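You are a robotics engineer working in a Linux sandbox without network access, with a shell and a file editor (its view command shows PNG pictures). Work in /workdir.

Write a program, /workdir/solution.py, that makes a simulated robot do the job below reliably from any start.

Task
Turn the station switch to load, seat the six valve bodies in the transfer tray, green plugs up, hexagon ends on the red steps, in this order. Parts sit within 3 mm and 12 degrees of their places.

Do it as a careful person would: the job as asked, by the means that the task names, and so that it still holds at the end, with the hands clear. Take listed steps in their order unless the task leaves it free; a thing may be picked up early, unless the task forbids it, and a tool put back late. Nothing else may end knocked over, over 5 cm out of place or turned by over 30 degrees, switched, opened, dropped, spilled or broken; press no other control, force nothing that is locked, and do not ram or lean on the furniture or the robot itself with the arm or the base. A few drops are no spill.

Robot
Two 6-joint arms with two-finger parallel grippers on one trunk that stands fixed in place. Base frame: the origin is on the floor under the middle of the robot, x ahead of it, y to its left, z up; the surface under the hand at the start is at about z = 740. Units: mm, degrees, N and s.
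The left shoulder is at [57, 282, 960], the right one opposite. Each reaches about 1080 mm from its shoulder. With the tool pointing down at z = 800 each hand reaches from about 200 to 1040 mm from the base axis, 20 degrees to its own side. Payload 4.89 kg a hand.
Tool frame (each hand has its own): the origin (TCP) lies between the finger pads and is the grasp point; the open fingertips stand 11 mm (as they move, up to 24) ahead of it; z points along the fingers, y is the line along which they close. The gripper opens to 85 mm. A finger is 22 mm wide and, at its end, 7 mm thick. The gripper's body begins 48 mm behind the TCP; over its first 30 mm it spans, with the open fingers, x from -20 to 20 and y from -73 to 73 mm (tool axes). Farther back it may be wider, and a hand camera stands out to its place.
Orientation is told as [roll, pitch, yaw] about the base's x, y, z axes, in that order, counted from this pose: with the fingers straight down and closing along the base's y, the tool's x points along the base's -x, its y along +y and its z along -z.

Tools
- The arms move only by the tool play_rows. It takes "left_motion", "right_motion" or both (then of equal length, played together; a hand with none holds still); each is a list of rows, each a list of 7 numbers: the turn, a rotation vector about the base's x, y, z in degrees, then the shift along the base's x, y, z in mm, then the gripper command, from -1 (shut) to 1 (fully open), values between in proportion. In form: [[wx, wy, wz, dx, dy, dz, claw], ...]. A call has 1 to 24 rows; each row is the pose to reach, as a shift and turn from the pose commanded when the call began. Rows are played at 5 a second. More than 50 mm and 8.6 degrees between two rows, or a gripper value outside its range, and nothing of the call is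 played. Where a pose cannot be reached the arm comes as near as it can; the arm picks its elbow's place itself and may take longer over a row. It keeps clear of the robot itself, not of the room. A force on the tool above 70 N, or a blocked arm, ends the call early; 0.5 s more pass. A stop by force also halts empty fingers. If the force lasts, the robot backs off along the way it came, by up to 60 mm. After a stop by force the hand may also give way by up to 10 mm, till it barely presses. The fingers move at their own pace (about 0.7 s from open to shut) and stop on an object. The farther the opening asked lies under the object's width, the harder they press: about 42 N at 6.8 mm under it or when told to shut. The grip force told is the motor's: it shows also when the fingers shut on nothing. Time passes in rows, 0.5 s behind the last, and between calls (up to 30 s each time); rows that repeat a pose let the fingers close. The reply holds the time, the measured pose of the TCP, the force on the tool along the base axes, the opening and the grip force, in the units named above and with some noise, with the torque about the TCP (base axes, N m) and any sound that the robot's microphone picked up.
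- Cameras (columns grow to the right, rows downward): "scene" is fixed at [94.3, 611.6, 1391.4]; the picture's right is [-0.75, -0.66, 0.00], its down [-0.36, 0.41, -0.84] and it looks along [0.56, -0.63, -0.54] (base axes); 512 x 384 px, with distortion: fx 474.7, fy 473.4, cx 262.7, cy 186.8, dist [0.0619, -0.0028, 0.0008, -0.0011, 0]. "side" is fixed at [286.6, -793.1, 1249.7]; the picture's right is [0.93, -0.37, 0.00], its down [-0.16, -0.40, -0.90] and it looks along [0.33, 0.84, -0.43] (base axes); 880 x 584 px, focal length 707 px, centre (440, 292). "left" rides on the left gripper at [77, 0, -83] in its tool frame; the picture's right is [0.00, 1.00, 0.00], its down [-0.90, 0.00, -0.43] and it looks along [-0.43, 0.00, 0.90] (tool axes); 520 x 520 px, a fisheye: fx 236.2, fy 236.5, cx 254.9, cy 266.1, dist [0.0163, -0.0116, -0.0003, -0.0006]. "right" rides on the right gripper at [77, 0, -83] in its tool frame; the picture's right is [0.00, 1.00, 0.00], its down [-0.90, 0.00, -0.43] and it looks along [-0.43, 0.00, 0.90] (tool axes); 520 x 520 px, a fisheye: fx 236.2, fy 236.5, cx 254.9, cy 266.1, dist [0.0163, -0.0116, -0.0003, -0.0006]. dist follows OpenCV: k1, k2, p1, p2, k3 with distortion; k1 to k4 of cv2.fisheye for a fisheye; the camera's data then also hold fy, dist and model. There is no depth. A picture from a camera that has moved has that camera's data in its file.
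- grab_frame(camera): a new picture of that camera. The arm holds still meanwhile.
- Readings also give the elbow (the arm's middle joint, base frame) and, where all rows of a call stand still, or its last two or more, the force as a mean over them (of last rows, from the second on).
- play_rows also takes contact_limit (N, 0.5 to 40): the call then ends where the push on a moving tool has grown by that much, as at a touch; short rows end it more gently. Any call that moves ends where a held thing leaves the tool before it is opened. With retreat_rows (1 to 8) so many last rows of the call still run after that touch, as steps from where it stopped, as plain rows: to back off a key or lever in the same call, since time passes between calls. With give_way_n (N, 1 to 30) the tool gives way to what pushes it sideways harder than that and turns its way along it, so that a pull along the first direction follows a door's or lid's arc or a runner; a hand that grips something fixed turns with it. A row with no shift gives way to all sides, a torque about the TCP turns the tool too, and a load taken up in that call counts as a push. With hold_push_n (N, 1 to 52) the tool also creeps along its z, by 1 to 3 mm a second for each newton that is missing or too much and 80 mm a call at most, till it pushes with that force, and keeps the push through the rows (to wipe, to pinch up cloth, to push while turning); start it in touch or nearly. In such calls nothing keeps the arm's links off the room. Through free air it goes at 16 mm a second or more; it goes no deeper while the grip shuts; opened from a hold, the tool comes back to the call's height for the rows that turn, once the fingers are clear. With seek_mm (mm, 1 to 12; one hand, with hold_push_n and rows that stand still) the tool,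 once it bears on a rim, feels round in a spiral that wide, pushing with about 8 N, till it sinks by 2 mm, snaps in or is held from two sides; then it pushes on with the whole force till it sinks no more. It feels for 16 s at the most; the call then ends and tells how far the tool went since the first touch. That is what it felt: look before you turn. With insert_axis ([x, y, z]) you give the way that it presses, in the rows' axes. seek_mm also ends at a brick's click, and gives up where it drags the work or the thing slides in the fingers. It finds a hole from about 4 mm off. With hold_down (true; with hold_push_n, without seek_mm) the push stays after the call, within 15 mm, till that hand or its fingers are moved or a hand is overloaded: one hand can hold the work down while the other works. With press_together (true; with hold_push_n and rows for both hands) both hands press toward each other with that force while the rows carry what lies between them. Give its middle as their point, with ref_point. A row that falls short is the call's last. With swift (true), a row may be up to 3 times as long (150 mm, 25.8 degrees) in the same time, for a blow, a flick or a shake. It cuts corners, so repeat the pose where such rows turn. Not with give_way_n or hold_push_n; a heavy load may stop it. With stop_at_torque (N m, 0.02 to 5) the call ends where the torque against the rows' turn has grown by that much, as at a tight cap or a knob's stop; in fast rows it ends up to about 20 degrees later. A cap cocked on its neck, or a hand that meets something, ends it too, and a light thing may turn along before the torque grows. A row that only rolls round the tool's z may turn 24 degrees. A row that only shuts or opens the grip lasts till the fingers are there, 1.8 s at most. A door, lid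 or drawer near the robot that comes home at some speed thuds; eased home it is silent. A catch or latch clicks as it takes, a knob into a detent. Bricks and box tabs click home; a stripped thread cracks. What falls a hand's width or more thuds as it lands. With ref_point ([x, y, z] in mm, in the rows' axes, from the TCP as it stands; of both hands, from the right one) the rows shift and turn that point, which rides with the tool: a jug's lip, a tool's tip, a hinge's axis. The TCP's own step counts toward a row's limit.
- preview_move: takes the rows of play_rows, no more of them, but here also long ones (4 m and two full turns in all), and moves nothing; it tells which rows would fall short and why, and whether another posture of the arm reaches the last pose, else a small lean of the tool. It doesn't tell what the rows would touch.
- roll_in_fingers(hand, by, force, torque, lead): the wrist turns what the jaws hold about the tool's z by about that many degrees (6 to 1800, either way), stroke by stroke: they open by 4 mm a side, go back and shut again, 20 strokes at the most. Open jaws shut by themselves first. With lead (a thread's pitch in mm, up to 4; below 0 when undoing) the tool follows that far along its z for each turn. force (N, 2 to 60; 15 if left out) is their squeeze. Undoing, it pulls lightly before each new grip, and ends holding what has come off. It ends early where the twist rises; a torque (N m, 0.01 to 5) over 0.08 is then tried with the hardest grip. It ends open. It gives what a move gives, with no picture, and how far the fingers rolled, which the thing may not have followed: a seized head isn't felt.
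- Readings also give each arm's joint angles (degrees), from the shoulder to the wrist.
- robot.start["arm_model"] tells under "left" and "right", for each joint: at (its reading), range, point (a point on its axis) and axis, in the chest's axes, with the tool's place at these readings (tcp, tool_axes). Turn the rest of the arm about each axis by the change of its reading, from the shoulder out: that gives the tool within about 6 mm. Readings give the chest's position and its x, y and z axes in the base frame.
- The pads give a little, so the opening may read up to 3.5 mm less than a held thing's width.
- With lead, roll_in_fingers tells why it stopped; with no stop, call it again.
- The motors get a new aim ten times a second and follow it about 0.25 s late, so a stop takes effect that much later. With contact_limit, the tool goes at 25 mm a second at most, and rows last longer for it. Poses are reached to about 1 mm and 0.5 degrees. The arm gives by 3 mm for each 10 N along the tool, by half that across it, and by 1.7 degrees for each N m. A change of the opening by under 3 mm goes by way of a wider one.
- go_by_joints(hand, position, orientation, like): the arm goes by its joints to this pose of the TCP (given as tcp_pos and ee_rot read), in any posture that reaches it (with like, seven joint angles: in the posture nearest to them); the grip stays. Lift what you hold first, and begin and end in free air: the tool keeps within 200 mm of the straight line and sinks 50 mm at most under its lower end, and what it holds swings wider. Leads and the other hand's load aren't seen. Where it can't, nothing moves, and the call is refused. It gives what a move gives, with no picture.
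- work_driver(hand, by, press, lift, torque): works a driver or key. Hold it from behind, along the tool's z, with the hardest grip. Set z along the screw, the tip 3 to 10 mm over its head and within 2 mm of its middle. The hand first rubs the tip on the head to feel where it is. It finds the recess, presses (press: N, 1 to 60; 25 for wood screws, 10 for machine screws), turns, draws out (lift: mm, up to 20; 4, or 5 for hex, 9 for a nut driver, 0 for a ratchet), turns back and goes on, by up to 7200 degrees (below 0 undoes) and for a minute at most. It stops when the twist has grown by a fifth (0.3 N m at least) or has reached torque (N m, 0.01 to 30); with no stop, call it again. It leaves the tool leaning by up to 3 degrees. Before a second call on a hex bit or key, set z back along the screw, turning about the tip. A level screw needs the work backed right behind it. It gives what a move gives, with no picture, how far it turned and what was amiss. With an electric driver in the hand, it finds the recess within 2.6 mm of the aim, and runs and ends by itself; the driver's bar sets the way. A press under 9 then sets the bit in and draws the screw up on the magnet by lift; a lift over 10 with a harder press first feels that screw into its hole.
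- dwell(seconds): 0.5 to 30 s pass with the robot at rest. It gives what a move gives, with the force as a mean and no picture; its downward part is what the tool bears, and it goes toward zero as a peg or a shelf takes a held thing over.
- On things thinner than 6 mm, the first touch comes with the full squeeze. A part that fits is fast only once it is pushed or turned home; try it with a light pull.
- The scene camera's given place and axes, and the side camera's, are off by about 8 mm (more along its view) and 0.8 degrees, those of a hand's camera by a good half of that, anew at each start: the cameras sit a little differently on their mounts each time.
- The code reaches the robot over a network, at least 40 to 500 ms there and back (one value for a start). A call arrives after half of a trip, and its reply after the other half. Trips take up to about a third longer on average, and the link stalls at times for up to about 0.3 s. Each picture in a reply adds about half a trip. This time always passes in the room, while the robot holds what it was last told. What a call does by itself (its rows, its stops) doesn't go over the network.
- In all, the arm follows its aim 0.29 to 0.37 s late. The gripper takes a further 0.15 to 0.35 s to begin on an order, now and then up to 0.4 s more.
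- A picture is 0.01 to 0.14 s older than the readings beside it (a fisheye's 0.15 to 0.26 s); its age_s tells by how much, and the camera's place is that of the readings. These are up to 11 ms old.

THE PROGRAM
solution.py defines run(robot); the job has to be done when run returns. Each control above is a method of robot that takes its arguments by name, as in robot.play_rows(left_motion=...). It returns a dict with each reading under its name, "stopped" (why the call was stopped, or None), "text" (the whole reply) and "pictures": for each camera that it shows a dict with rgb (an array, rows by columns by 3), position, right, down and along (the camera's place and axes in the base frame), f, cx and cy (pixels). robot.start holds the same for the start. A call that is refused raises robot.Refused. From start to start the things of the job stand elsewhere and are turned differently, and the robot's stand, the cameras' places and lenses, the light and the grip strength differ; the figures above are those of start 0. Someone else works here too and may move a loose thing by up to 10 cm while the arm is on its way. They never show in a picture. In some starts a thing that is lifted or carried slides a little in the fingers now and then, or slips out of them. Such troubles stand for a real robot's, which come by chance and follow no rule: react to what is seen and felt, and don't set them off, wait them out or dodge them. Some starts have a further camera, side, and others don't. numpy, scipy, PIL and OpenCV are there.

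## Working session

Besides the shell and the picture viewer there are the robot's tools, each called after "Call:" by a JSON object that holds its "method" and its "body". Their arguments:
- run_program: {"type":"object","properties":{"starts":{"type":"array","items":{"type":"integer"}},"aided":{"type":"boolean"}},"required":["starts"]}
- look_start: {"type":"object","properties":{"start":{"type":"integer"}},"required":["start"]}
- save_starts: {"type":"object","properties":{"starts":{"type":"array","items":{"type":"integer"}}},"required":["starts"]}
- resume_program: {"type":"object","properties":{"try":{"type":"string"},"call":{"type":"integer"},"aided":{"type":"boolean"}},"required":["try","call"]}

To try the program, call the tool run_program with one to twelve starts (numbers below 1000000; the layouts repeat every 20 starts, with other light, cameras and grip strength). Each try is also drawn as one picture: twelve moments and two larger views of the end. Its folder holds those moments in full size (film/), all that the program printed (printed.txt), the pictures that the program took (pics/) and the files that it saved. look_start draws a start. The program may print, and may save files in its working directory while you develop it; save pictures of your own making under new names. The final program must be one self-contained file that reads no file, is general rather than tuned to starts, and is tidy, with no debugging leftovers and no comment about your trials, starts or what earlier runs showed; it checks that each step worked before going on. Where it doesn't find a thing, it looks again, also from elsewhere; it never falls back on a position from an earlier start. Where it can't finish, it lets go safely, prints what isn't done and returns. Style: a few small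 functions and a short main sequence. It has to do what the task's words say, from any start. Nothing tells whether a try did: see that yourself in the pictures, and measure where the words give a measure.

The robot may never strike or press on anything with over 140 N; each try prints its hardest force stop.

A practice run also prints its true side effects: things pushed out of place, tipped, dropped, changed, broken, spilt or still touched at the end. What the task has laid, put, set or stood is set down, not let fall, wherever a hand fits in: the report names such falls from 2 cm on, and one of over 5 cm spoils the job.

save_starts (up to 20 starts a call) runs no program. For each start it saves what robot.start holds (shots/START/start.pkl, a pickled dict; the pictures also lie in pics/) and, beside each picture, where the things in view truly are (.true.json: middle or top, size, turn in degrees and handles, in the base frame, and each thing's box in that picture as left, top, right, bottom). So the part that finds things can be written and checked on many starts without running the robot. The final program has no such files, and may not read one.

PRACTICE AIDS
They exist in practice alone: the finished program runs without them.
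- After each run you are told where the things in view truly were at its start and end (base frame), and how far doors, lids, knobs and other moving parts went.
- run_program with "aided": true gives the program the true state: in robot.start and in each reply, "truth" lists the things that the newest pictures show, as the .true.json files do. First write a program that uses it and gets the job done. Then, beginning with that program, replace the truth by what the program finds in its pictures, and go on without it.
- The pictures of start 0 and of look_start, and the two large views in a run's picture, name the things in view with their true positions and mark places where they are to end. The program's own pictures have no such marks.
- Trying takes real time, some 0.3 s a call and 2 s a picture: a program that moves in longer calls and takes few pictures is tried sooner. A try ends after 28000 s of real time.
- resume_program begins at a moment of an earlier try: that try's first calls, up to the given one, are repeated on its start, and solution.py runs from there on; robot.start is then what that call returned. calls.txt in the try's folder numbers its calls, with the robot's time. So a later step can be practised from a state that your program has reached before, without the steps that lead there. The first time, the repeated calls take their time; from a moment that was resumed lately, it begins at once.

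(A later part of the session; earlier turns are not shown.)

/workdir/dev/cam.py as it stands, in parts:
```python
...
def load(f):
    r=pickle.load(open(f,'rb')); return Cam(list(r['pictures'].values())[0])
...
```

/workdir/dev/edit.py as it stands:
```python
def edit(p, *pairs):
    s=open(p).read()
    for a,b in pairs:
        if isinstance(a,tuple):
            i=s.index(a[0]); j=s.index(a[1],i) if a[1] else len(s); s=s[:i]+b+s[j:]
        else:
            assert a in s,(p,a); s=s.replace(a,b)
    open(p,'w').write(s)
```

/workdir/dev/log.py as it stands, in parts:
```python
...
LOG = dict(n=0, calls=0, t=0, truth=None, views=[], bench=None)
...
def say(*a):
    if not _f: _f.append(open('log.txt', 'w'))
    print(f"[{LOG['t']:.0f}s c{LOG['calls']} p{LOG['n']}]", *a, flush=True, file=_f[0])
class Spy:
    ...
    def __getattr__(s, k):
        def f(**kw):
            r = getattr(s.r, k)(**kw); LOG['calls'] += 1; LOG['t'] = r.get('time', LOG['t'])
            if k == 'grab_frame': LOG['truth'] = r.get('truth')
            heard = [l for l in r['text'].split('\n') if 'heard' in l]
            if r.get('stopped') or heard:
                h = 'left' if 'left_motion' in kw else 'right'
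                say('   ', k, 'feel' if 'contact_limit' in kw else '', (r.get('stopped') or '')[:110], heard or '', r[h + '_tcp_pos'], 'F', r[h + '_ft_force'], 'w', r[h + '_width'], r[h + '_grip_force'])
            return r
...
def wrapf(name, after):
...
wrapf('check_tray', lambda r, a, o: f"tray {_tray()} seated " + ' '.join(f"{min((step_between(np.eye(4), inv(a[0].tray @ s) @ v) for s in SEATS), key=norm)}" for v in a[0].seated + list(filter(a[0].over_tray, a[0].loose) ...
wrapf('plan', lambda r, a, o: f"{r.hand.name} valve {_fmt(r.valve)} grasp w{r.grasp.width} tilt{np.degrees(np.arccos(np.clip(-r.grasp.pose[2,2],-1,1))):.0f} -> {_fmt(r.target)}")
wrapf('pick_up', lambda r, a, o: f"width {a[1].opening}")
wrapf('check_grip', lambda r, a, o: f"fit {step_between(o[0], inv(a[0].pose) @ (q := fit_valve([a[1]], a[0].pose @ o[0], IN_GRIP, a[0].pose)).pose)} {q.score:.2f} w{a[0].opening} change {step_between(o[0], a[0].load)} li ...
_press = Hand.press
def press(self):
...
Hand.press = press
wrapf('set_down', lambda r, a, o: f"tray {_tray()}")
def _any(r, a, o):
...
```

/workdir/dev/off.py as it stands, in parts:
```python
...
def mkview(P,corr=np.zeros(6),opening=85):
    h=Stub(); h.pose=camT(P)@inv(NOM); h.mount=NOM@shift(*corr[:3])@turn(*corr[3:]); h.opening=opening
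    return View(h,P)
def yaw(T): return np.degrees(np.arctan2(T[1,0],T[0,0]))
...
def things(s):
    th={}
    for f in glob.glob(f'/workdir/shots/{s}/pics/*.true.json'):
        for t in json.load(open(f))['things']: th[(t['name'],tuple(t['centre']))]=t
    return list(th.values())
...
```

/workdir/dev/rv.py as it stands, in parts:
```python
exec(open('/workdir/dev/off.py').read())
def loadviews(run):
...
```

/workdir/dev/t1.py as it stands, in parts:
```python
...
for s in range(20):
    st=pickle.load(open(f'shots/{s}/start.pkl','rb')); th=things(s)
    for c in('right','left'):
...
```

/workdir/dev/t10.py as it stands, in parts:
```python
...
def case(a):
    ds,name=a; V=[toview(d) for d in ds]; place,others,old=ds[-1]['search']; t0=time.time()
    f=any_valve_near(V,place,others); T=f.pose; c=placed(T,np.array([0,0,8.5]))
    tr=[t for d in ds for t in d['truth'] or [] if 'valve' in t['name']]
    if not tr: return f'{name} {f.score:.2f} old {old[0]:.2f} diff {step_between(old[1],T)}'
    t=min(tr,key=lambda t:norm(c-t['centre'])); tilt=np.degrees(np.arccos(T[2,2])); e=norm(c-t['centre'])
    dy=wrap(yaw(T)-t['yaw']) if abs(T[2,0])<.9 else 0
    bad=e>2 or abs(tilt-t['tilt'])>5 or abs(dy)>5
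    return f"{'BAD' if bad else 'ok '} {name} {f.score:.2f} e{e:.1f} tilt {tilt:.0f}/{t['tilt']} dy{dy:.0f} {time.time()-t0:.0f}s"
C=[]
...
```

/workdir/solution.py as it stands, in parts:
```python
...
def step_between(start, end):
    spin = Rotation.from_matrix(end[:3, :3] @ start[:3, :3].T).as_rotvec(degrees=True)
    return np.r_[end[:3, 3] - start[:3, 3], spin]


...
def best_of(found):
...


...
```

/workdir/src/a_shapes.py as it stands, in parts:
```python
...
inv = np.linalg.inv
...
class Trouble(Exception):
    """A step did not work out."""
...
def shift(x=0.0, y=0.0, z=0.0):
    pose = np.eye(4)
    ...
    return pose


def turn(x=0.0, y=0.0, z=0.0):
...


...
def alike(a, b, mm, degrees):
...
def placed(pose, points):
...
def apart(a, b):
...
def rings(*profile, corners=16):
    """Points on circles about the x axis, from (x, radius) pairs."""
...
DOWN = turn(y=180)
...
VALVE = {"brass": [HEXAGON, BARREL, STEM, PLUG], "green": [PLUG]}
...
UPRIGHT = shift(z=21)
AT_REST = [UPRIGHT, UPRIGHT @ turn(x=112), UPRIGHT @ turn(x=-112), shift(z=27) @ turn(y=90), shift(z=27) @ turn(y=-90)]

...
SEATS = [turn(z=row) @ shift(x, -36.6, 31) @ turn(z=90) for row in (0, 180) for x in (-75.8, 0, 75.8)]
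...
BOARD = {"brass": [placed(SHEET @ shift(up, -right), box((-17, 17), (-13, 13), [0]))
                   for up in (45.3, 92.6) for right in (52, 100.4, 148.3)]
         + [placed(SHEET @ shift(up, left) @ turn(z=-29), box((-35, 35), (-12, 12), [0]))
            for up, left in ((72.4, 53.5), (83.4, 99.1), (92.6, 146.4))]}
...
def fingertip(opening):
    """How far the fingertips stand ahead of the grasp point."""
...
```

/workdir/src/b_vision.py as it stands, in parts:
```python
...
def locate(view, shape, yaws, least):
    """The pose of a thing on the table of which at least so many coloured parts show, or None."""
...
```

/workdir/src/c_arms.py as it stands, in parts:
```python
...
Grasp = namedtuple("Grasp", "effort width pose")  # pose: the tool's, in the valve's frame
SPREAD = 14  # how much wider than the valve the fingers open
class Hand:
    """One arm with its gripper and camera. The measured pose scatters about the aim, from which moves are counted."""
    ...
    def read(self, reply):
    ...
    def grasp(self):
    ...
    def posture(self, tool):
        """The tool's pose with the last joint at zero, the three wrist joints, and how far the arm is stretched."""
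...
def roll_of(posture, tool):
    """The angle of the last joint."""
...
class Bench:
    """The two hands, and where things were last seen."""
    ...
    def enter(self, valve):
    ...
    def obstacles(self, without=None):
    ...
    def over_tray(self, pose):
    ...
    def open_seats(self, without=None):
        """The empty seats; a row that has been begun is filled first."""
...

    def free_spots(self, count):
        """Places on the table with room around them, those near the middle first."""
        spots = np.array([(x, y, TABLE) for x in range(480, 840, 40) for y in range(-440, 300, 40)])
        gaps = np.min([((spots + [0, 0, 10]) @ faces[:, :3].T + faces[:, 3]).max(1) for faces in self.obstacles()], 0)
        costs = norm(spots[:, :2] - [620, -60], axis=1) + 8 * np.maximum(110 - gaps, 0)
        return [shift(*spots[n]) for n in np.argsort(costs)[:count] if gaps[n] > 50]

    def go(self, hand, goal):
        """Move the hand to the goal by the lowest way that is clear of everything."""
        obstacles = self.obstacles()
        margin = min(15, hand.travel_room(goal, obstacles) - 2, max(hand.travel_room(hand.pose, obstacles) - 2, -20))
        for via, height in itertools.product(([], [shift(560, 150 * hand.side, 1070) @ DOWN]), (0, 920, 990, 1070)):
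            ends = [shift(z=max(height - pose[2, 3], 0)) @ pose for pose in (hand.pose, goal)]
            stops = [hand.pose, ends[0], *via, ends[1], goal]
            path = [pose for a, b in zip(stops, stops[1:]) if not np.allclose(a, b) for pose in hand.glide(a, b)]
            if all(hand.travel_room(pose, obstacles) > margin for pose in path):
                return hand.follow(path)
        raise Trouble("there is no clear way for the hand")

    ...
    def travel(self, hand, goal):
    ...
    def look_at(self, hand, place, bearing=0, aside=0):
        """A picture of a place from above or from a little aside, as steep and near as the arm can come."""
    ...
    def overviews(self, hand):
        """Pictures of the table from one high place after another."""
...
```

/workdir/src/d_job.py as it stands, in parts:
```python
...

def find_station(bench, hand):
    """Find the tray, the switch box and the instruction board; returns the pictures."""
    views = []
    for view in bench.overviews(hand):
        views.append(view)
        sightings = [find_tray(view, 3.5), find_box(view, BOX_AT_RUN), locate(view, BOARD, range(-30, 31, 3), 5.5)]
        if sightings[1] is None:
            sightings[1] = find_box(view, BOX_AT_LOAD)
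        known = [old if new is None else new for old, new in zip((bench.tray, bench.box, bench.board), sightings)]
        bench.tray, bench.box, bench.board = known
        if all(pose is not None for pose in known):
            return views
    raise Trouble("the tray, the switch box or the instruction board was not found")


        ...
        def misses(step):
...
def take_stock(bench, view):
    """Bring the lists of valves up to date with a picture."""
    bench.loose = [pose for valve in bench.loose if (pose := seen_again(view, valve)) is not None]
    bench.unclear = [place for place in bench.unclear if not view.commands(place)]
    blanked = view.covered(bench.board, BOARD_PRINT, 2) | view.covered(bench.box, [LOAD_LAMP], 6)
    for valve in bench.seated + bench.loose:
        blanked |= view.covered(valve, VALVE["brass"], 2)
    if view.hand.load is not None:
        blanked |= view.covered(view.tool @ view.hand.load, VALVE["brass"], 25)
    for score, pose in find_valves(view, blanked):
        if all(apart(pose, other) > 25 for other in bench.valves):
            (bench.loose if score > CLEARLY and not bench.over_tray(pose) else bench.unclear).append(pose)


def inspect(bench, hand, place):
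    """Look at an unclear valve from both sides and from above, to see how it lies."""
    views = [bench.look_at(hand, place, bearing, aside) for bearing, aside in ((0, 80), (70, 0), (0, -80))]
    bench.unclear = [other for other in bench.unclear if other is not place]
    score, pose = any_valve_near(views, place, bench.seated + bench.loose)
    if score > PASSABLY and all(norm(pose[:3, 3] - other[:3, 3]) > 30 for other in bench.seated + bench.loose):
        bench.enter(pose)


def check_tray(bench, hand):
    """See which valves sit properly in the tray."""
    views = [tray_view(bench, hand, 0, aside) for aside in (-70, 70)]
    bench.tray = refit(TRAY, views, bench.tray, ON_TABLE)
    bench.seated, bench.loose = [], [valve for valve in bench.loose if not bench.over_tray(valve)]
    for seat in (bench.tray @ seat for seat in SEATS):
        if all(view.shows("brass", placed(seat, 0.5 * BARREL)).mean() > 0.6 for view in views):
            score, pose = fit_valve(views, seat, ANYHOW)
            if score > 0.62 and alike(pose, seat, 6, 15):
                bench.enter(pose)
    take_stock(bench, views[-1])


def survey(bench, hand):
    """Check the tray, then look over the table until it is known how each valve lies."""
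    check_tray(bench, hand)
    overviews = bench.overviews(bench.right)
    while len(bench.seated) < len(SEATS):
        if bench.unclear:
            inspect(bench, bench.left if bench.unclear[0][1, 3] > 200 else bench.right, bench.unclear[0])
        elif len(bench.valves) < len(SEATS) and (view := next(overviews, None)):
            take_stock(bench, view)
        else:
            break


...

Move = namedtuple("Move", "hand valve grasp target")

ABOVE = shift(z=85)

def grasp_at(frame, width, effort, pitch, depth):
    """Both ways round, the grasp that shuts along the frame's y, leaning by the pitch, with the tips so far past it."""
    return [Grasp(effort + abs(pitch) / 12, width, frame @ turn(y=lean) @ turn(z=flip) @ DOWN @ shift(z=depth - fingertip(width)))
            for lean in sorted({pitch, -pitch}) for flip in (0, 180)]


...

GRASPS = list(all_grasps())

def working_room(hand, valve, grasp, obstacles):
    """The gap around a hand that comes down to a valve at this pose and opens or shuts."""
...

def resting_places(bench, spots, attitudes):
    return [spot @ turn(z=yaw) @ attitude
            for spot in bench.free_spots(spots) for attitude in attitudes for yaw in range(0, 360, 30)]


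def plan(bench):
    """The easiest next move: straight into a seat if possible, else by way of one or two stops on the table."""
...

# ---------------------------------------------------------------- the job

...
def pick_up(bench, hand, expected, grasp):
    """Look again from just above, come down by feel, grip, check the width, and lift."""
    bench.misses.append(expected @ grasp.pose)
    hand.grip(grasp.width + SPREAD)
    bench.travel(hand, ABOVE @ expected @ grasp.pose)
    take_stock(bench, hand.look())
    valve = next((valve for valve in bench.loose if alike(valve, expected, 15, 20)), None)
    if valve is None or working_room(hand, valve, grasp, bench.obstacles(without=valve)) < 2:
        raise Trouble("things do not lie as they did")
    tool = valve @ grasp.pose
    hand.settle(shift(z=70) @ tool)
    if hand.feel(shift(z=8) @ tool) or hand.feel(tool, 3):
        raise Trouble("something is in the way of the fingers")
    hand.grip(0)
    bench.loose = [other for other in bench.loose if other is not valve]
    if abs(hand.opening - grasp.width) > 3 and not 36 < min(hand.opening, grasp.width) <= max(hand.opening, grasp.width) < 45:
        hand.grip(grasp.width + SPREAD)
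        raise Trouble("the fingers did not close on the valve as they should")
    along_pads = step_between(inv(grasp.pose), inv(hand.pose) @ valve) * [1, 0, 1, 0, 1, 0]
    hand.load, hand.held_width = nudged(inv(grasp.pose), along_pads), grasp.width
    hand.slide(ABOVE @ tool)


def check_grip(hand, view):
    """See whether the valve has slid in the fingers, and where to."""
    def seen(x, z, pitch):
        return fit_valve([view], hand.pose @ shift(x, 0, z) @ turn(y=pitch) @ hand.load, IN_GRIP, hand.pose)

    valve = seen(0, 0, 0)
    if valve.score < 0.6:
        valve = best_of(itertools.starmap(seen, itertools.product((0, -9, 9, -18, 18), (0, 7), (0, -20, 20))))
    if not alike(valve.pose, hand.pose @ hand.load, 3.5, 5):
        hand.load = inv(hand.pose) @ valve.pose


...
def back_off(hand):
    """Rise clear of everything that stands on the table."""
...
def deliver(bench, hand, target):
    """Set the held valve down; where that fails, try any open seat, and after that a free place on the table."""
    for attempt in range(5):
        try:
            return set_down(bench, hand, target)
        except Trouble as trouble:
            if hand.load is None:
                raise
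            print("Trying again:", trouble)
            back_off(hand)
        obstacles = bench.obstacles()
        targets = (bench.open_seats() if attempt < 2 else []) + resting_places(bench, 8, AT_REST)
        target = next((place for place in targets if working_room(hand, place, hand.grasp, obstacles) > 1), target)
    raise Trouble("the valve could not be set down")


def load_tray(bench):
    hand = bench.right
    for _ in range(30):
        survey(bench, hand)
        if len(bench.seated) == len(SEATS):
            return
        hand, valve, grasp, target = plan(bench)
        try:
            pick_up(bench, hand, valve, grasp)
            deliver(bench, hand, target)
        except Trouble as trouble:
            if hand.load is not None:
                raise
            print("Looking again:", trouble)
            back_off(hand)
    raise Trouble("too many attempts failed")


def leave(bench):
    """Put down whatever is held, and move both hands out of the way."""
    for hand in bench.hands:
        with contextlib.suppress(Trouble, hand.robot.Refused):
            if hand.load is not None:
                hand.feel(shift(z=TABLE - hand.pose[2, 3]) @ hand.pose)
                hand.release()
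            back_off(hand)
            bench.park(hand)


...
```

```bash
cd /workdir && python3 - <<'E'
exec(open('/workdir/dev/edit.py').read())
edit('/workdir/src/d_job.py',
(('def grasp_at','GRASPS = list'),'''def grasps_at(frame, width, effort, leans):
    """Grasps that shut along the frame's y, both ways round; a lean is a pitch, and how far the tips go past the frame."""
    for (pitch, depth), flip in itertools.product(leans, (0, 180)):
        pose = frame @ turn(y=pitch) @ turn(z=flip) @ DOWN @ shift(z=depth - fingertip(width))
        yield Grasp(effort + abs(pitch) / 12 - depth / 8, width, pose)


def both_ways(*leans):
    return sorted({(sign * pitch, depth) for pitch, depth in leans for sign in (1, -1)})


def all_grasps():
    """By the barrel, by the end faces, by the stem, by the hexagon and, from the end, by the barrel's mouth."""
    yield from grasps_at(shift(x=9), 42, 0, both_ways((0, 7.5), (14, 5), (28, 2.8), (20, 9), (33, 9), (45, 9), (90, 9)))
    yield from grasps_at(turn(z=90), 54, 4, both_ways(*[(pitch, 7) for pitch in (0, 18, 35, 50, 62, 90, 112)]))
    for spin in range(0, 180, 45):
        yield from grasps_at(shift(6.1, 0, 33) @ turn(z=spin), 17, 6, both_ways((0, 9.5), (35, 5)))
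    for roll in range(0, 360, 30):
        yield from grasps_at(shift(x=-17) @ turn(x=roll), 38 if roll % 60 else 43, 10, [(0, 7), (-25, 4)])
    for roll in range(0, 180, 30):
        yield from grasps_at(shift(x=-17) @ turn(x=roll), 38 if roll % 60 else 43, 6, [(-90, 6)])
        yield from grasps_at(shift(x=17) @ turn(x=roll), 42, 6, [(90, 0)])


'''),
(' and not 36 < min(hand.opening, grasp.width) <= max(hand.opening, grasp.width) < 45:',':'),
)
edit('/workdir/src/a_shapes.py',
('AT_REST = [UPRIGHT, UPRIGHT @ turn(x=112), UPRIGHT @ turn(x=-112), shift(z=27) @ turn(y=90), shift(z=27) @ turn(y=-90)]',
 'AT_REST = [UPRIGHT @ turn(x=roll) for roll in (0, 112, -112, 60, -60)] + [shift(z=27) @ turn(y=end) for end in (90, -90)]'))
E
cat > dev/t4.py <<'E'
exec(open('dev/off.py').read())
class FakeRobot: pass
def mkbench(s):
    st=pickle.load(open(f'shots/{s}/start.pkl','rb')); th=things(s)
    r=FakeRobot(); r.start=st; b=Bench(r)
    lf=[t for t in th if 'leaflet' in t['name']]
    v=mkview(st['pictures']['right']); b.board=locate(v,BOARD,range(-30,31,3),0)
    tt=[t for t in th if 'tray' in t['name']][0]; sw=[t for t in th if 'switch' in t['name']][0]
    b.tray=shift(*tt['centre'][:2],740)@turn(z=tt['yaw']); b.box=shift(*sw['pivot'][:2],740)
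    b.loose=[shift(*t['centre'][:2],761)@turn(z=t['yaw']) for t in th if 'valve' in t['name']]
    return b
def simulate(b,look=False):
    o=''; t0=time.time()
    for h in b.hands: h.pose=h.rest; h.load=None; h.follow=lambda path,h=h:setattr(h,'pose',path[-1] if path else h.pose); h.look=lambda:None; h.grip=lambda w,h=h:setattr(h,'opening',w)
    try:
        if look:
            h=b.left if b.loose[0][1,3]>200 else b.right
            for bearing,aside in ((0,80),(70,0),(0,-80)): b.look_at(h,b.loose[0],bearing,aside)
        for k in range(14):
            if not b.loose: break
            m=plan(b); h=m.hand
            room=working_room(h,m.valve,m.grasp,b.obstacles(m.valve))
            tilt=np.degrees(np.arccos(np.clip(-(m.valve@m.grasp.pose)[2,2],-1,1)))
            o+=f" |{h.name[0]}{m.grasp.width}/{tilt:.0f} r{room:.0f} {'S' if b.over_tray(m.target) else 'T'}"
            h.opening=m.grasp.width+SPREAD; b.travel(h,ABOVE@m.valve@m.grasp.pose)
            b.loose=[v for v in b.loose if v is not m.valve]; b.seated=[v for v in b.seated if v is not m.valve]; h.load=inv(m.grasp.pose); h.opening=m.grasp.width
            b.travel(h,ABOVE@m.target@m.grasp.pose); h.load=None
            b.enter(m.target)
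        else: o+=' TROUBLE endless'
    except Trouble as e: o+=f' TROUBLE {e}'
    return o+f' {time.time()-t0:.0f}s'
if __name__=='__main__' and len(sys.argv)<2:
  for s in range(20): print(s,simulate(mkbench(s)).replace(' |r42/0 r14 S',' .'))
E
cat > dev/t11.py <<'E'
import sys; sys.argv.append('x'); exec(open('dev/t4.py').read())
from multiprocessing import Pool
import copy
B=[mkbench(s) for s in range(20)]
REAL=[np.vstack(VALVE['brass'])]
def gap(b,T):
    P=placed(T,np.vstack([REAL[0],rings((0,20),(13,20))])).T
    return min((f[:,:3]@P+f[:,3:]).max(0).min() for f in b.obstacles())
ONTRAY=[]
for r in glob.glob('runs/01[2-9]*/views.pkl')+glob.glob('runs/0[2-9]*/views.pkl'):
    for d in pickle.load(open(r,'rb')):
        if 'search' in d and d['search'][2][0]>.6:
            L=inv(d['tray'])@d['search'][2][1]
            if abs(L[0,3])<135 and abs(L[1,3])<95 and not any(alike(L,o,4,10) for o in ONTRAY): ONTRAY.append(L)
def case(k):
    rng=np.random.default_rng(k); b=copy.copy(B[k%20]); b.loose=[]; b.misses=[]; b.unclear=[]; b.seated=[b.tray@s for s in SEATS]
    kind=('free','touch','pair','tray')[k//20%4]
    if kind=='tray':
        L=ONTRAY[rng.integers(len(ONTRAY))]; near=min(SEATS,key=lambda s:apart(s,L)); n=rng.integers(6)
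        T=b.tray@SEATS[n]@inv(near)@L if apart(near,L)<30 else b.tray@L
        b.seated.remove if 0 else None
        b.seated.sort(key=lambda s:apart(s,T)); b.seated.pop(0); b.loose=[T]
    else:
        for j in range(2 if kind=='pair' else 1):
            b.seated.pop(rng.integers(len(b.seated)))
            while 1:
                c=b.loose[0][:2,3]+rng.normal(0,45,2) if j else (rng.uniform(400,1020),rng.uniform(-560,420))
                T=shift(*c,740)@turn(z=rng.uniform(0,360))@AT_REST[rng.choice(7,p=[.2,.25,.25,.1,.1,.05,.05])]
                g=gap(b,T); lb=(inv(b.board)@T)[:3,3]; lx=(inv(b.box)@T)[:3,3]
                if (lb[0]>30 and abs(lb[1])<215) or (lx[0]>60 and abs(lx[1])<95): continue
                if g>0 and (g<4 or kind=='free' or (kind=='pair' and not j and g<60)): break
            b.loose.append(T)
    d=' '.join(f"({v[0,3]:.0f},{v[1,3]:.0f},{v[2,3]:.0f} y{yaw(v):.0f} t{np.degrees(np.arccos(np.clip(v[2,2],-1,1))):.0f} board{(inv(b.board)@v)[:2,3].round()} box{(inv(b.box)@v)[:2,3].round()} tray{(inv(b.tray)@v)[:2,3].round()})" for v in b.loose)
    return kind,k,d,simulate(b,True)
if __name__=='__main__':
    with Pool(2) as p: R=p.map(case,range(int(sys.argv[1])),2)
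    for kind in('free','touch','pair','tray'):
        r=[x for x in R if x[0]==kind]; bad=[x for x in r if 'TROUBLE' in x[3]]
        print(kind,len(r),'bad',len(bad),'moves',np.mean([x[3].count('|') for x in r]).round(2),'max s',max(int(x[3].split()[-1][:-1]) for x in r))
        for x in bad[:7]: print('  ',*x[1:])
E
python3 dev/t4.py | paste - - ; time python3 dev/t11.py 240
```

```text
0  . . . . . . 4s	1  . . . . . . 3s
2  . . |l42/0 r14 S . . |r17/35 r44 S 3s	3  . . . . . . 3s
4  . . . . . . 2s	5  . . . . . |r42/14 r10 S 2s
6  . . . . . |r42/14 r13 S 2s	7  . . . . . . 3s
8  . . . . . |r42/28 r13 S 3s	9  . . . . . . 3s
10  . . . . . |r42/14 r13 S 3s	11  . . . . . . 3s
12  . . . . . . 3s	13  . . |l42/0 r14 S . |l42/0 r14 S |r17/35 r34 S 4s
14  . . |l42/0 r14 S . . . 3s	15  . . . . |r42/0 r8 S |r42/14 r10 S 3s
16  . . . . . |r42/14 r13 S 3s	17  . . . . . . 3s
18  . . . . . |r42/14 r13 S 3s	19  . . |r17/35 r33 S . . |r17/35 r44 S 3s
free 60 bad 2 moves 1.77 max s 2
   84 (856,76,761 y102 t112 board[-74. 137.] box[ 112. -159.] tray[ -34. -129.])  TROUBLE no loose valve can be gripped 0s
   179 (983,382,761 y46 t60 board[-22. 404.] box[189.  97.] tray[-301. -276.])  TROUBLE no loose valve can be gripped 0s
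touch 60 bad 16 moves 1.43 max s 2
   24 (913,114,761 y90 t60 board[-16. 172.] box[ 169. -121.] tray[ -61. -192.])  TROUBLE no loose valve can be gripped 0s
   27 (839,160,761 y135 t112 board[-28. 194.] box[ 145. -125.] tray[259. 211.])  TROUBLE no loose valve can be gripped 0s
   29 (849,-6,761 y11 t112 board[-30. -29.] box[ 155. -291.] tray[-156.   34.])  TROUBLE no loose valve can be gripped 0s
   39 (971,-24,761 y-131 t112 board[-26.  -2.] box[ 177. -309.] tray[-158.  104.])  TROUBLE no loose valve can be gripped 0s
   100 (982,232,761 y-176 t0 board[152. 237.] box[ 338. -103.] tray[274. 304.])  TROUBLE there is no clear way for the hand 0s
   102 (503,341,761 y174 t112 board[-460.  370.] box[-291.  -44.] tray[154.   9.])  TROUBLE no loose valve can be gripped 0s
   104 (907,-86,761 y34 t112 board[-31. -28.] box[ 163. -321.] tray[-165.  -21.])  TROUBLE no loose valve can be gripped 0s
pair 60 bad 5 moves 3.77 max s 5
   58 (948,-119,761 y74 t112 board[  56. -253.] box[ 254. -504.] tray[-180. -373.]) (979,-165,761 y33 t112 board[  85. -300.] box[ 285. -550.] tray[-218. -414.])  TROUBLE no loose valve can be gripped 0s
   123 (952,-57,761 y88 t60 board[-28. -60.] box[ 158. -342.] tray[ 243. -136.]) (922,-12,767 y-133 t90 board[-57. -14.] box[ 128. -297.] tray[218. -88.])  TROUBLE no loose valve can be gripped 1s
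   131 (773,-38,761 y54 t0 board[-56. -65.] box[ 129. -373.] tray[  93. -149.]) (804,-73,761 y-128 t112 board[ -25. -100.] box[ 160. -408.] tray[ 121. -185.])  |r17/0 r12 S TROUBLE no loose valve can be gripped 0s
   135 (574,323,761 y-5 t112 board[-251.  335.] box[-70. -12.] tray[  17. -234.]) (617,204,761 y-138 t60 board[-210.  216.] box[ -27. -131.] tray[  -6. -110.])  |l43/8 r10 T |r54/62 r8 T |r42/0 r14 S TROUBLE no loose valve can be gripped 2s
   204 (903,46,761 y81 t0 board[-28. 105.] box[ 159. -189.] tray[ -90. -130.]) (863,69,761 y-96 t112 board[-68. 129.] box[ 119. -166.] tray[ -43. -127.])  |r17/35 r12 S TROUBLE no loose valve can be gripped 0s
tray 60 bad 13 moves 0.78 max s 73
   60 (581,63,776 y79 t95 board[-248.   66.] box[ -63. -272.] tray[ 11. -43.])  TROUBLE no loose valve can be gripped 58s
   65 (739,127,776 y-116 t95 board[-186.   72.] box[  -5. -258.] tray[-65. -43.])  TROUBLE no loose valve can be gripped 57s
   69 (631,28,777 y93 t102 board[-247.   15.] box[ -63. -257.] tray[65. 42.])  TROUBLE no loose valve can be gripped 47s
   74 (804,29,776 y91 t95 board[-111.  -69.] box[  60. -356.] tray[-87.  43.])  TROUBLE no loose valve can be gripped 53s
   77 (762,103,777 y-156 t102 board[-70. 102.] box[ 118. -232.] tray[-10.  42.])  TROUBLE no loose valve can be gripped 42s
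   79 (883,11,777 y123 t102 board[-115.   31.] box[  89. -274.] tray[-86.  42.])  TROUBLE no loose valve can be gripped 53s
   142 (700,232,777 y-118 t102 board[-270.  248.] box[ -94. -153.] tray[-65. -42.])  TROUBLE no loose valve can be gripped 42s
real	8m2.492s
user	15m38.355s
sys	0m2.311s
```

```bash
cd /workdir && python3 - <<'E'
exec(open('/workdir/dev/edit.py').read())
edit('/workdir/src/d_job.py',
(('def resting_places','# ---------------------------------------------------------------- the job'),'''def resting_places(spots, valve=UPRIGHT):
    """Poses on these spots of the table, facing all ways, that are tilted like this valve."""
    attitude = shift(*-valve[:3, 3]) @ valve
    attitude[2, 3] = -placed(attitude, np.vstack(VALVE["brass"]))[:, 2].min()
    return [spot @ turn(z=yaw) @ attitude for spot in spots for yaw in range(0, 360, 30)]


def picks(bench, valves):
    """All ways to pick up one of these valves, the easiest first."""
    ways = []
    for valve in valves:
        obstacles = bench.obstacles(without=valve)
        for hand, grasp in itertools.product(bench.hands, GRASPS):
            room = working_room(hand, valve, grasp, obstacles)
            if room > 2:
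                missed = sum(alike(valve @ grasp.pose, miss, 12, 12) for miss in bench.misses)
                cost = grasp.effort + max(10 - room, 0) / 2 + (hand is bench.left) + 3 * missed
                ways.append((cost, hand, valve, grasp, obstacles))
    return [way[1:] for way in sorted(ways, key=lambda way: way[0])]


def plan(bench):
    """The best next move: straight into a seat, else upright onto the table, else just out into the open."""
    spots = bench.free_spots(6)

    def first_move(valves, stops):
        for hand, valve, grasp, obstacles in picks(bench, valves):
            targets = resting_places(spots, valve if stops == 2 else UPRIGHT) if stops else bench.open_seats(without=valve)
            for target in targets:
                if working_room(hand, target, grasp, obstacles) > 3 and (not stops or first_move([target], stops - 1)):
                    return Move(hand, valve, grasp, target)
        return None

    fallen = [valve for valve in bench.loose if bench.over_tray(valve) or valve[2, 2] < 0.9]
    for valves, stops in itertools.product((fallen, bench.loose), range(3)):
        if move := first_move(valves, stops):
            return move
    raise Trouble("no loose valve can be gripped" if bench.loose else "no more valves were found")


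'''),
('bench.obstacles(without=valve)) < 2:','bench.obstacles(without=valve)) < 1:'),
('''+ resting_places(bench, 8, AT_REST)
''','''+ resting_places(spots) + resting_places(spots, hand.pose @ hand.load)
'''),
('''        obstacles = bench.obstacles()
        targets =''','''        obstacles, spots = bench.obstacles(), bench.free_spots(6)
        targets ='''),
)
edit('/workdir/src/a_shapes.py',('AT_REST = [UPRIGHT @ turn(x=roll) for roll in (0, 112, -112, 60, -60)] + [shift(z=27) @ turn(y=end) for end in (90, -90)]\n',''))
edit('/workdir/dev/t11.py',('import copy\n','import copy\nAT_REST = [UPRIGHT @ turn(x=roll) for roll in (0, 112, -112, 60, -60)] + [shift(z=27) @ turn(y=end) for end in (90, -90)]\n'))
E
time python3 dev/t11.py 240
```

```text
Still running in the background as job /tmp/bash_jobs.1000/23344786465a (pid 3348).
```

```bash
cd /workdir && kill -- -$(cat /tmp/bash_jobs.1000/23344786465a/pid); python3 - <<'E'
exec(open('/workdir/dev/edit.py').read())
edit('/workdir/src/d_job.py',
(('def plan(bench)','    fallen ='),'''def plan(bench):
    """The best next move: straight into a seat, else upright onto the table, else just out into the open."""
    spots, dead_ends = bench.free_spots(6), set()

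    def first_move(valves, stops):
        for hand, valve, grasp, obstacles in picks(bench, valves):
            places = resting_places(spots, UPRIGHT) if stops == 1 else resting_places(spots[:2], valve)
            for place in places if stops else bench.open_seats(without=valve):
                if place.tobytes() not in dead_ends and working_room(hand, place, grasp, obstacles) > 3:
                    if not stops or first_move([place], stops - 1):
                        return Move(hand, valve, grasp, place)
                    dead_ends.add(place.tobytes())
        return None

'''),
('def resting_places(spots, valve=UPRIGHT):','def resting_places(spots, valve):'),
('+ resting_places(spots) +','+ resting_places(spots, UPRIGHT) +'))
E
cat > dev/t12.py <<'E'
import sys; sys.argv.append('x'); src=open('dev/t11.py').read(); exec(src[:src.index("if __name__=='__main__':\n    with")])
import cProfile,pstats
pr=cProfile.Profile(); pr.enable()
for k in map(int,sys.argv[1:-2]): print(*case(k)[1:],flush=True)
pr.disable(); pstats.Stats(pr).sort_stats('tottime').print_stats(5)
E
timeout 500 python3 dev/t12.py 60 65 69 77 84 24 27 29 39 102 104 179 | cut -c1-200 | grep -v '^$'
```

```text
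60 (581,63,776 y79 t95 board[-248.   66.] box[ -63. -272.] tray[ 11. -43.])  TROUBLE no loose valve can be gripped 33s
65 (739,127,776 y-116 t95 board[-186.   72.] box[  -5. -258.] tray[-65. -43.])  TROUBLE no loose valve can be gripped 29s
69 (631,28,777 y93 t102 board[-247.   15.] box[ -63. -257.] tray[65. 42.])  TROUBLE no loose valve can be gripped 30s
77 (762,103,777 y-156 t102 board[-70. 102.] box[ 118. -232.] tray[-10.  42.])  TROUBLE no loose valve can be gripped 34s
84 (856,76,761 y102 t112 board[-74. 137.] box[ 112. -159.] tray[ -34. -129.])  TROUBLE no loose valve can be gripped 0s
24 (913,114,761 y90 t60 board[-16. 172.] box[ 169. -121.] tray[ -61. -192.])  TROUBLE no loose valve can be gripped 1s
27 (839,160,761 y135 t112 board[-28. 194.] box[ 145. -125.] tray[259. 211.])  TROUBLE no loose valve can be gripped 0s
29 (849,-6,761 y11 t112 board[-30. -29.] box[ 155. -291.] tray[-156.   34.])  TROUBLE no loose valve can be gripped 0s
39 (971,-24,761 y-131 t112 board[-26.  -2.] box[ 177. -309.] tray[-158.  104.])  TROUBLE no loose valve can be gripped 0s
102 (503,341,761 y174 t112 board[-460.  370.] box[-291.  -44.] tray[154.   9.])  TROUBLE no loose valve can be gripped 1s
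104 (907,-86,761 y34 t112 board[-31. -28.] box[ 163. -321.] tray[-165.  -21.])  |r43/26 r3 T |r54/62 r9 T |r42/0 r13 S 2s
179 (983,382,761 y46 t60 board[-22. 404.] box[189.  97.] tray[-301. -276.])  TROUBLE no loose valve can be gripped 0s
         44478608 function calls (44477631 primitive calls) in 135.267 seconds
   Ordered by: internal time
   List reduced from 238 to 5 due to restriction <5>
   ncalls  tottime  percall  cumtime  percall filename:lineno(function)
    85594   22.204    0.000   79.580    0.001 sol:567(room)
   988002   10.171    0.000   10.171    0.000 {Rodrigues}
  1216154    9.100    0.000    9.100    0.000 {method 'reduce' of 'numpy.ufunc' objects}
    36087    7.398    0.000   31.054    0.001 sol:835(resting_places)
```

```bash
cd /workdir && python3 - <<'E'
exec(open('/workdir/dev/edit.py').read())
edit('/workdir/src/d_job.py',
(('def resting_places','def picks'),'''def resting_places(spots, valve):
    """Poses on these spots of the table, facing all ways, that lie or stand like this valve and are rolled like it."""
    rise, *roll = valve[2, :3]
    attitude = turn(y=-90 * round(0.7 * rise)) @ turn(x=np.degrees(np.arctan2(*roll)))
    attitude[2, 3] = -placed(attitude, np.vstack(VALVE["brass"]))[:, 2].min()
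    facings = [turn(z=yaw) @ attitude for yaw in range(0, 360, 30)]
    return [spot @ facing for spot in spots for facing in facings]


'''))
E
cat > dev/t12.py <<'E'
import sys; sys.argv.append('x'); src=open('dev/t11.py').read(); exec(src[:src.index("if __name__=='__main__':\n    with")])
_sim=simulate
def simulate(b,look):
    r=_sim(b,look)
    if 'TROUBLE' in r:
        for v in b.loose:
            ob=b.obstacles(without=v)
            R=sorted(((working_room(h,v,g,ob),i,h) for h in b.hands for i,g in enumerate(GRASPS)),key=lambda x:-x[0])[:3]
            for room,i,h in R:
                g=GRASPS[i]; each=[working_room(h,v,g,[o]) for o in ob]
                r+=f"\n      {h.name} w{g.width} tilt{np.degrees(np.arccos(-(v@g.pose)[2,2])):.0f} room {room:.1f} floor {working_room(h,v,g,[]):.1f} by {np.argmin(each)}"
    return r
for k in map(int,sys.argv[1:-2]): print(*case(k)[1:],flush=True)
E
timeout 500 python3 dev/t12.py 60 77 84 24 27 29 39 102 179 | cut -c1-200 | grep -v '^$'
```

```text
60 (581,63,776 y79 t95 board[-248.   66.] box[ -63. -272.] tray[ 11. -43.])  TROUBLE no loose valve can be gripped 26s
      right w43 tilt25 room 12.2 floor 31.2 by 1
      right w43 tilt25 room 12.2 floor 31.2 by 1
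      left w43 tilt25 room 12.2 floor 31.2 by 1
77 (762,103,777 y-156 t102 board[-70. 102.] box[ 118. -232.] tray[-10.  42.])  TROUBLE no loose valve can be gripped 22s
      left w43 tilt20 room 7.9 floor 26.9 by 1
      right w43 tilt22 room 4.7 floor 23.7 by 1
      left w43 tilt22 room 4.7 floor 23.7 by 1
84 (856,76,761 y102 t112 board[-74. 137.] box[ 112. -159.] tray[ -34. -129.])  TROUBLE no loose valve can be gripped 0s
      right w43 tilt26 room 1.1 floor 8.8 by 7
      right w43 tilt26 room 1.1 floor 8.8 by 7
      right w43 tilt8 room 1.0 floor 10.0 by 7
24 (913,114,761 y90 t60 board[-16. 172.] box[ 169. -121.] tray[ -61. -192.])  TROUBLE no loose valve can be gripped 0s
      left w54 tilt10 room 0.5 floor 12.2 by 2
      left w54 tilt10 room 0.5 floor 12.2 by 2
      left w54 tilt25 room -7.2 floor 10.0 by 2
27 (839,160,761 y135 t112 board[-28. 194.] box[ 145. -125.] tray[259. 211.])  TROUBLE no loose valve can be gripped 0s
      left w43 tilt8 room -5.8 floor 10.0 by 4
      left w43 tilt8 room -5.8 floor 10.0 by 4
      left w38 tilt22 room -8.7 floor 3.9 by 4
29 (849,-6,761 y11 t112 board[-30. -29.] box[ 155. -291.] tray[-156.   34.])  TROUBLE no loose valve can be gripped 0s
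      right w43 tilt26 room 1.1 floor 8.8 by 1
      right w43 tilt26 room 1.1 floor 8.8 by 1
      left w43 tilt26 room 1.1 floor 8.8 by 1
39 (971,-24,761 y-131 t112 board[-26.  -2.] box[ 177. -309.] tray[-158.  104.])  TROUBLE no loose valve can be gripped 0s
      right w42 tilt90 room -inf floor -inf by 0
      right w42 tilt90 room -inf floor -inf by 0
      right w42 tilt105 room -inf floor -inf by 0
102 (503,341,761 y174 t112 board[-460.  370.] box[-291.  -44.] tray[154.   9.])  TROUBLE no loose valve can be gripped 0s
      left w43 tilt8 room -0.9 floor 10.0 by 1
      left w43 tilt8 room -0.9 floor 10.0 by 1
      right w54 tiltnan room -1.6 floor 14.0 by 1
179 (983,382,761 y46 t60 board[-22. 404.] box[189.  97.] tray[-301. -276.])  TROUBLE no loose valve can be gripped 0s
      left w54 tilt52 room -9.7 floor 8.0 by 2
      left w54 tilt52 room -9.7 floor 6.1 by 2
      left w54 tilt30 room -10.4 floor 9.4 by 2/workdir/dev/t12.py:11: RuntimeWarning: invalid value encountered in arccos
  r+=f"\n      {h.name} w{g.width} tilt{np.degrees(np.arccos(-(v@g.pose)[2,2])):.0f} room {room:.1f} floor {working_room(h,v,g,[]):.1f} by {np.argmin(each)}"
```

```bash
cd /workdir && python3 - <<'E'
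exec(open('/workdir/dev/edit.py').read())
edit('/workdir/src/d_job.py',
(('    for roll in range(0, 360, 30):\n        yield from grasps_at(shift(x=-17)','GRASPS = list'),'''    for roll in range(0, 180, 30):
        hexagon, mouth, width = shift(x=-17) @ turn(x=roll), shift(x=26) @ turn(x=roll), 38 if roll % 60 else 43
        yield from grasps_at(hexagon, width, 10, [(0, 7), (-25, 4), (-45, 4), (-90, 6), (-135, 4), (-155, 4), (180, 7)])
        yield from grasps_at(mouth, 42, 12, [(0, 7), (25, 6), (45, 5), (90, 9), (135, 5), (155, 6), (180, 7)])


'''),
('effort + abs(pitch) / 12 - depth / 8','effort + (90 - abs(90 - abs(pitch))) / 12 - depth / 8'),
('"""By the barrel, by the end faces, by the stem, by the hexagon and, from the end, by the barrel\'s mouth."""','"""By the barrel, by the end faces, by the stem, and at any roll by the hexagon or the round end."""'),
('Move = namedtuple("Move", "hand valve grasp target")','Move = namedtuple("Move", "cost hand valve grasp target")'),
(('def picks','# ---------------------------------------------------------------- the job'),'''def easiest_move(bench, valve, stops, margin):
    """The first move of this valve on a way to a seat with so many stops on the table, or None.

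    The last stop stands it upright; the one before only gets it out into the open.
    """
    obstacles, seats, spots = bench.obstacles(valve), bench.open_seats(valve), bench.free_spots(valve)
    dead_ends = set()

    def search(start, stops, margin):
        places = resting_places(spots[:2], start) if stops == 2 else resting_places(spots, UPRIGHT) if stops else seats
        picks = []
        for hand, grasp in itertools.product(bench.hands, GRASPS):
            if (room := working_room(hand, start, grasp, obstacles)) > margin:
                missed = sum(alike(start @ grasp.pose, miss, 12, 12) for miss in bench.misses)
                picks.append((grasp.effort + max(10 - room, 0) / 2 + (hand is bench.left) + 3 * missed, hand, grasp))
        for (cost, hand, grasp), place in itertools.product(sorted(picks, key=lambda pick: pick[0]), places):
            if place.tobytes() not in dead_ends and working_room(hand, place, grasp, obstacles) > 3:
                if not stops or search(place, stops - 1, 3):
                    return Move(cost, hand, start, grasp, place)
                dead_ends.add(place.tobytes())
        return None

    return search(valve, stops, margin)


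def plan(bench):
    """The best next move. Fallen valves come first; where there is no room to spare, the fingers must feel their way."""
    fallen = [valve for valve in bench.loose if bench.over_tray(valve) or valve[2, 2] < 0.9]
    for margin, valves, stops in itertools.product((3, -7), (fallen, bench.loose), range(3)):
        if moves := [move for valve in valves if (move := easiest_move(bench, valve, stops, margin))]:
            return min(moves, key=lambda move: move.cost)
    raise Trouble("no loose valve can be gripped" if bench.loose else "no more valves were found")


'''),
('''    if valve is None or working_room(hand, valve, grasp, bench.obstacles(without=valve)) < 1:
''','''    if valve is None or working_room(hand, valve, grasp, bench.obstacles(valve)) < min(room, 3) - 2:
'''),
('''    bench.misses.append(expected @ grasp.pose)
''','''    room = working_room(hand, expected, grasp, bench.obstacles(expected))
    bench.misses.append(expected @ grasp.pose)
'''),
('bench.free_spots(6)','bench.free_spots()'),
('hand, valve, grasp, target = plan(bench)','_, hand, valve, grasp, target = plan(bench)'),
)
edit('/workdir/src/c_arms.py',
('def free_spots(self, count):','def free_spots(self, without=None):'),
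('for faces in self.obstacles()], 0)','for faces in self.obstacles(without)], 0)'),
('np.argsort(costs)[:count]','np.argsort(costs)[:6]'))
E
timeout 570 python3 dev/t11.py 240
```

```text
free 60 bad 2 moves 1.78 max s 2
   12 (987,-374,761 y65 t112 board[ 125. -314.] box[ 293. -609.] tray[-381.  366.])  |r43/8 r10 T TROUBLE there is no clear way for the hand 1s
   179 (983,382,761 y46 t60 board[-22. 404.] box[189.  97.] tray[-301. -276.])  TROUBLE no loose valve can be gripped 1s
touch 60 bad 3 moves 2.1 max s 3
   100 (982,232,761 y-176 t0 board[152. 237.] box[ 338. -103.] tray[274. 304.])  TROUBLE there is no clear way for the hand 0s
   108 (959,-284,761 y175 t0 board[  66. -236.] box[ 215. -569.] tray[ 291. -273.])  |r17/35 r11 S TROUBLE there is no clear way for the hand 1s
   111 (948,-216,761 y-150 t112 board[ 118. -244.] box[ 304. -551.] tray[ 255. -338.])  |r42/46 r6 T TROUBLE there is no clear way for the hand 1s
pair 60 bad 0 moves 4.13 max s 6
tray 60 bad 0 moves 1.38 max s 2
```

```bash
cd /workdir && python3 - <<'E'
exec(open('/workdir/dev/edit.py').read())
edit('/workdir/src/c_arms.py',
('''        for via, height in itertools.product(([], [shift(560, 150 * hand.side, 1070) @ DOWN]), (0, 920, 990, 1070)):
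''','''        detours = [[shift(600, y, 1020) @ DOWN] for y in (150 * hand.side, hand.pose[1, 3], goal[1, 3])]
        for via, height in itertools.product([[], *detours, detours[1] + detours[2]], (0, 920, 990, 1070)):
'''))
edit('/workdir/src/d_job.py',
('''def find_station(''','''def find_board(view):
    return locate(view, BOARD, range(-30, 31, 3), 5.5)


def find_station('''),
('locate(view, BOARD, range(-30, 31, 3), 5.5)]','find_board(view)]'),
('''    bench.loose = [pose for valve in bench.loose if (pose := seen''','''    if (board := find_board(view)) is not None and apart(board, bench.board) > 25:
        bench.board = board
    bench.loose = [pose for valve in bench.loose if (pose := seen'''),
('''    views = [bench.look_at(hand, place, bearing, aside) for bearing, aside in ((0, 80), (70, 0), (0, -80))]
    bench.unclear = [other for other in bench.unclear if other is not place]
''','''    try:
        views = [bench.look_at(hand, place, bearing, aside) for bearing, aside in ((0, 80), (70, 0), (0, -80))]
    finally:
        bench.unclear = [other for other in bench.unclear if other is not place]
'''),
('''    take_stock(bench, views[-1])
''','''    for view in views:
        take_stock(bench, view)
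'''),
('overviews = bench.overviews(bench.right)','overviews = itertools.chain(*map(bench.overviews, bench.hands))'),
('''    if valve.score < 0.6:
        valve = best_of(itertools.starmap(seen, itertools.product((0, -9, 9, -18, 18), (0, 7), (0, -20, 20))))
''','''    if valve.score < 0.66:
        slid = best_of(itertools.starmap(seen, itertools.product((0, -9, 9, -18, 18), (0, 7), (0, -25, 25))))
        valve = slid if slid.score > valve.score + 0.05 else valve
'''),
('''    raise Trouble("no loose valve can be gripped" if bench.loose else "no more valves were found")
''','''    return None
'''),
('"""The best next move. Fallen valves come first; where there is no room to spare, the fingers must feel their way."""',
 '"""The best next move, or None. Fallen valves come first; grasps with no room to spare come last."""'),
(('def load_tray','def leave'),'''def load_tray(bench):
    """Move one valve after another until a look at the tray shows all of them seated."""
    hand, fruitless = bench.right, 0
    for _ in range(50):
        try:
            survey(bench, hand)
            if len(bench.seated) == len(SEATS):
                return
            if move := plan(bench):
                hand = move.hand
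                pick_up(bench, hand, move.valve, move.grasp)
                deliver(bench, hand, move.target)
            else:
                bench.loose, fruitless = [], fruitless + 1
        except Trouble as trouble:
            if hand.load is not None:
                raise
            print("Looking again:", trouble)
            for arm in bench.hands:
                back_off(arm)
        if fruitless == 3:
            raise Trouble("the other valves were not found or cannot be gripped")
    raise Trouble("too many attempts failed")


'''))
edit('/workdir/dev/log.py',
('''wrapf('plan', lambda r, a, o: f"{r.hand.name}''','''wrapf('plan', lambda r, a, o: 'NONE' if r is None else f"{r.hand.name}'''),
("grasp w{r.grasp.width} tilt{np.degrees(np.arccos(np.clip(-r.grasp.pose[2,2],-1,1))):.0f}","grasp w{r.grasp.width} x{(r.grasp.pose @ [0,0,15,1])[0]:.0f} cost{r.cost:.0f} tilt{np.degrees(np.arccos(np.clip(-(r.valve @ r.grasp.pose)[2,2],-1,1))):.0f}"),
("_press = Hand.press","""_follow = Hand.follow
def follow(self, poses):
    try: _follow(self, poses)
    except Trouble as e:
        if 'held' in str(e): say('HELDUP', self.name, self.pose[:3, 3], 'miss', step_between(poses[-1], self.pose), len(poses), 'roll', round(roll_of(self.posture(self.pose), self.pose)), 'stretch', round(self.posture(self.pose).stretch), LOG['text'][:700].replace('\\n', ' | '))
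        raise
Hand.follow = follow
_press = Hand.press"""),
("            if k == 'grab_frame':","            if k == 'play_rows': LOG['text'] = r['text']\n            if k == 'grab_frame':"),
("wrapf('set_down'","wrapf('survey', lambda r, a, o: None)\nwrapf('set_down'"))
edit('/workdir/dev/t4.py',("m=plan(b); h=m.hand","m=plan(b)\n            if m is None: raise Trouble('no plan')\n            h=m.hand"))
E
timeout 300 python3 dev/t12.py 12 100 108 111 | cut -c1-200 | grep -v '^   '; ./mk.sh && cat dev/drop.py >> solution.py
cat > dev/sum.sh <<'E'
#!/bin/sh
# troubles and searches of the runs that match
for d in /workdir/runs/$1*; do echo "== ${d##*/}"; grep -E "${2:-any_valve|TROUBLE|DROP|stopped|HELDUP|NONE}" $d/log.txt | grep -vE "on purpose|slipped out" | sed 's/any_valve_near//; s/play_rows//; s/; the commanded pose[^[]*//; s/cpu.*//; s/ each .*//; s/^\[[0-9]*s /[/; s/  */ /g; s/stopped in row//; s/the held thing left the tool/SLIP/; s/ F \[.*//' | cut -c1-${3:-150}; done
E
chmod +x dev/sum.sh
```

```text
12 (987,-374,761 y65 t112 board[ 125. -314.] box[ 293. -609.] tray[-381.  366.])  |r43/8 r10 T |r54/62 r9 T |r42/0 r13 S 2s
100 (982,232,761 y-176 t0 board[152. 237.] box[ 338. -103.] tray[274. 304.])  |l54/50 r8 T TROUBLE there is no clear way for the hand 2s
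108 (959,-284,761 y175 t0 board[  66. -236.] box[ 215. -569.] tray[ 291. -273.])  |r17/35 r11 S 1s
111 (948,-216,761 y-150 t112 board[ 118. -244.] box[ 304. -551.] tray[ 255. -338.])  |r42/46 r6 T |r54/62 r9 T |r42/0 r13 S 2s
1162 solution.py
```

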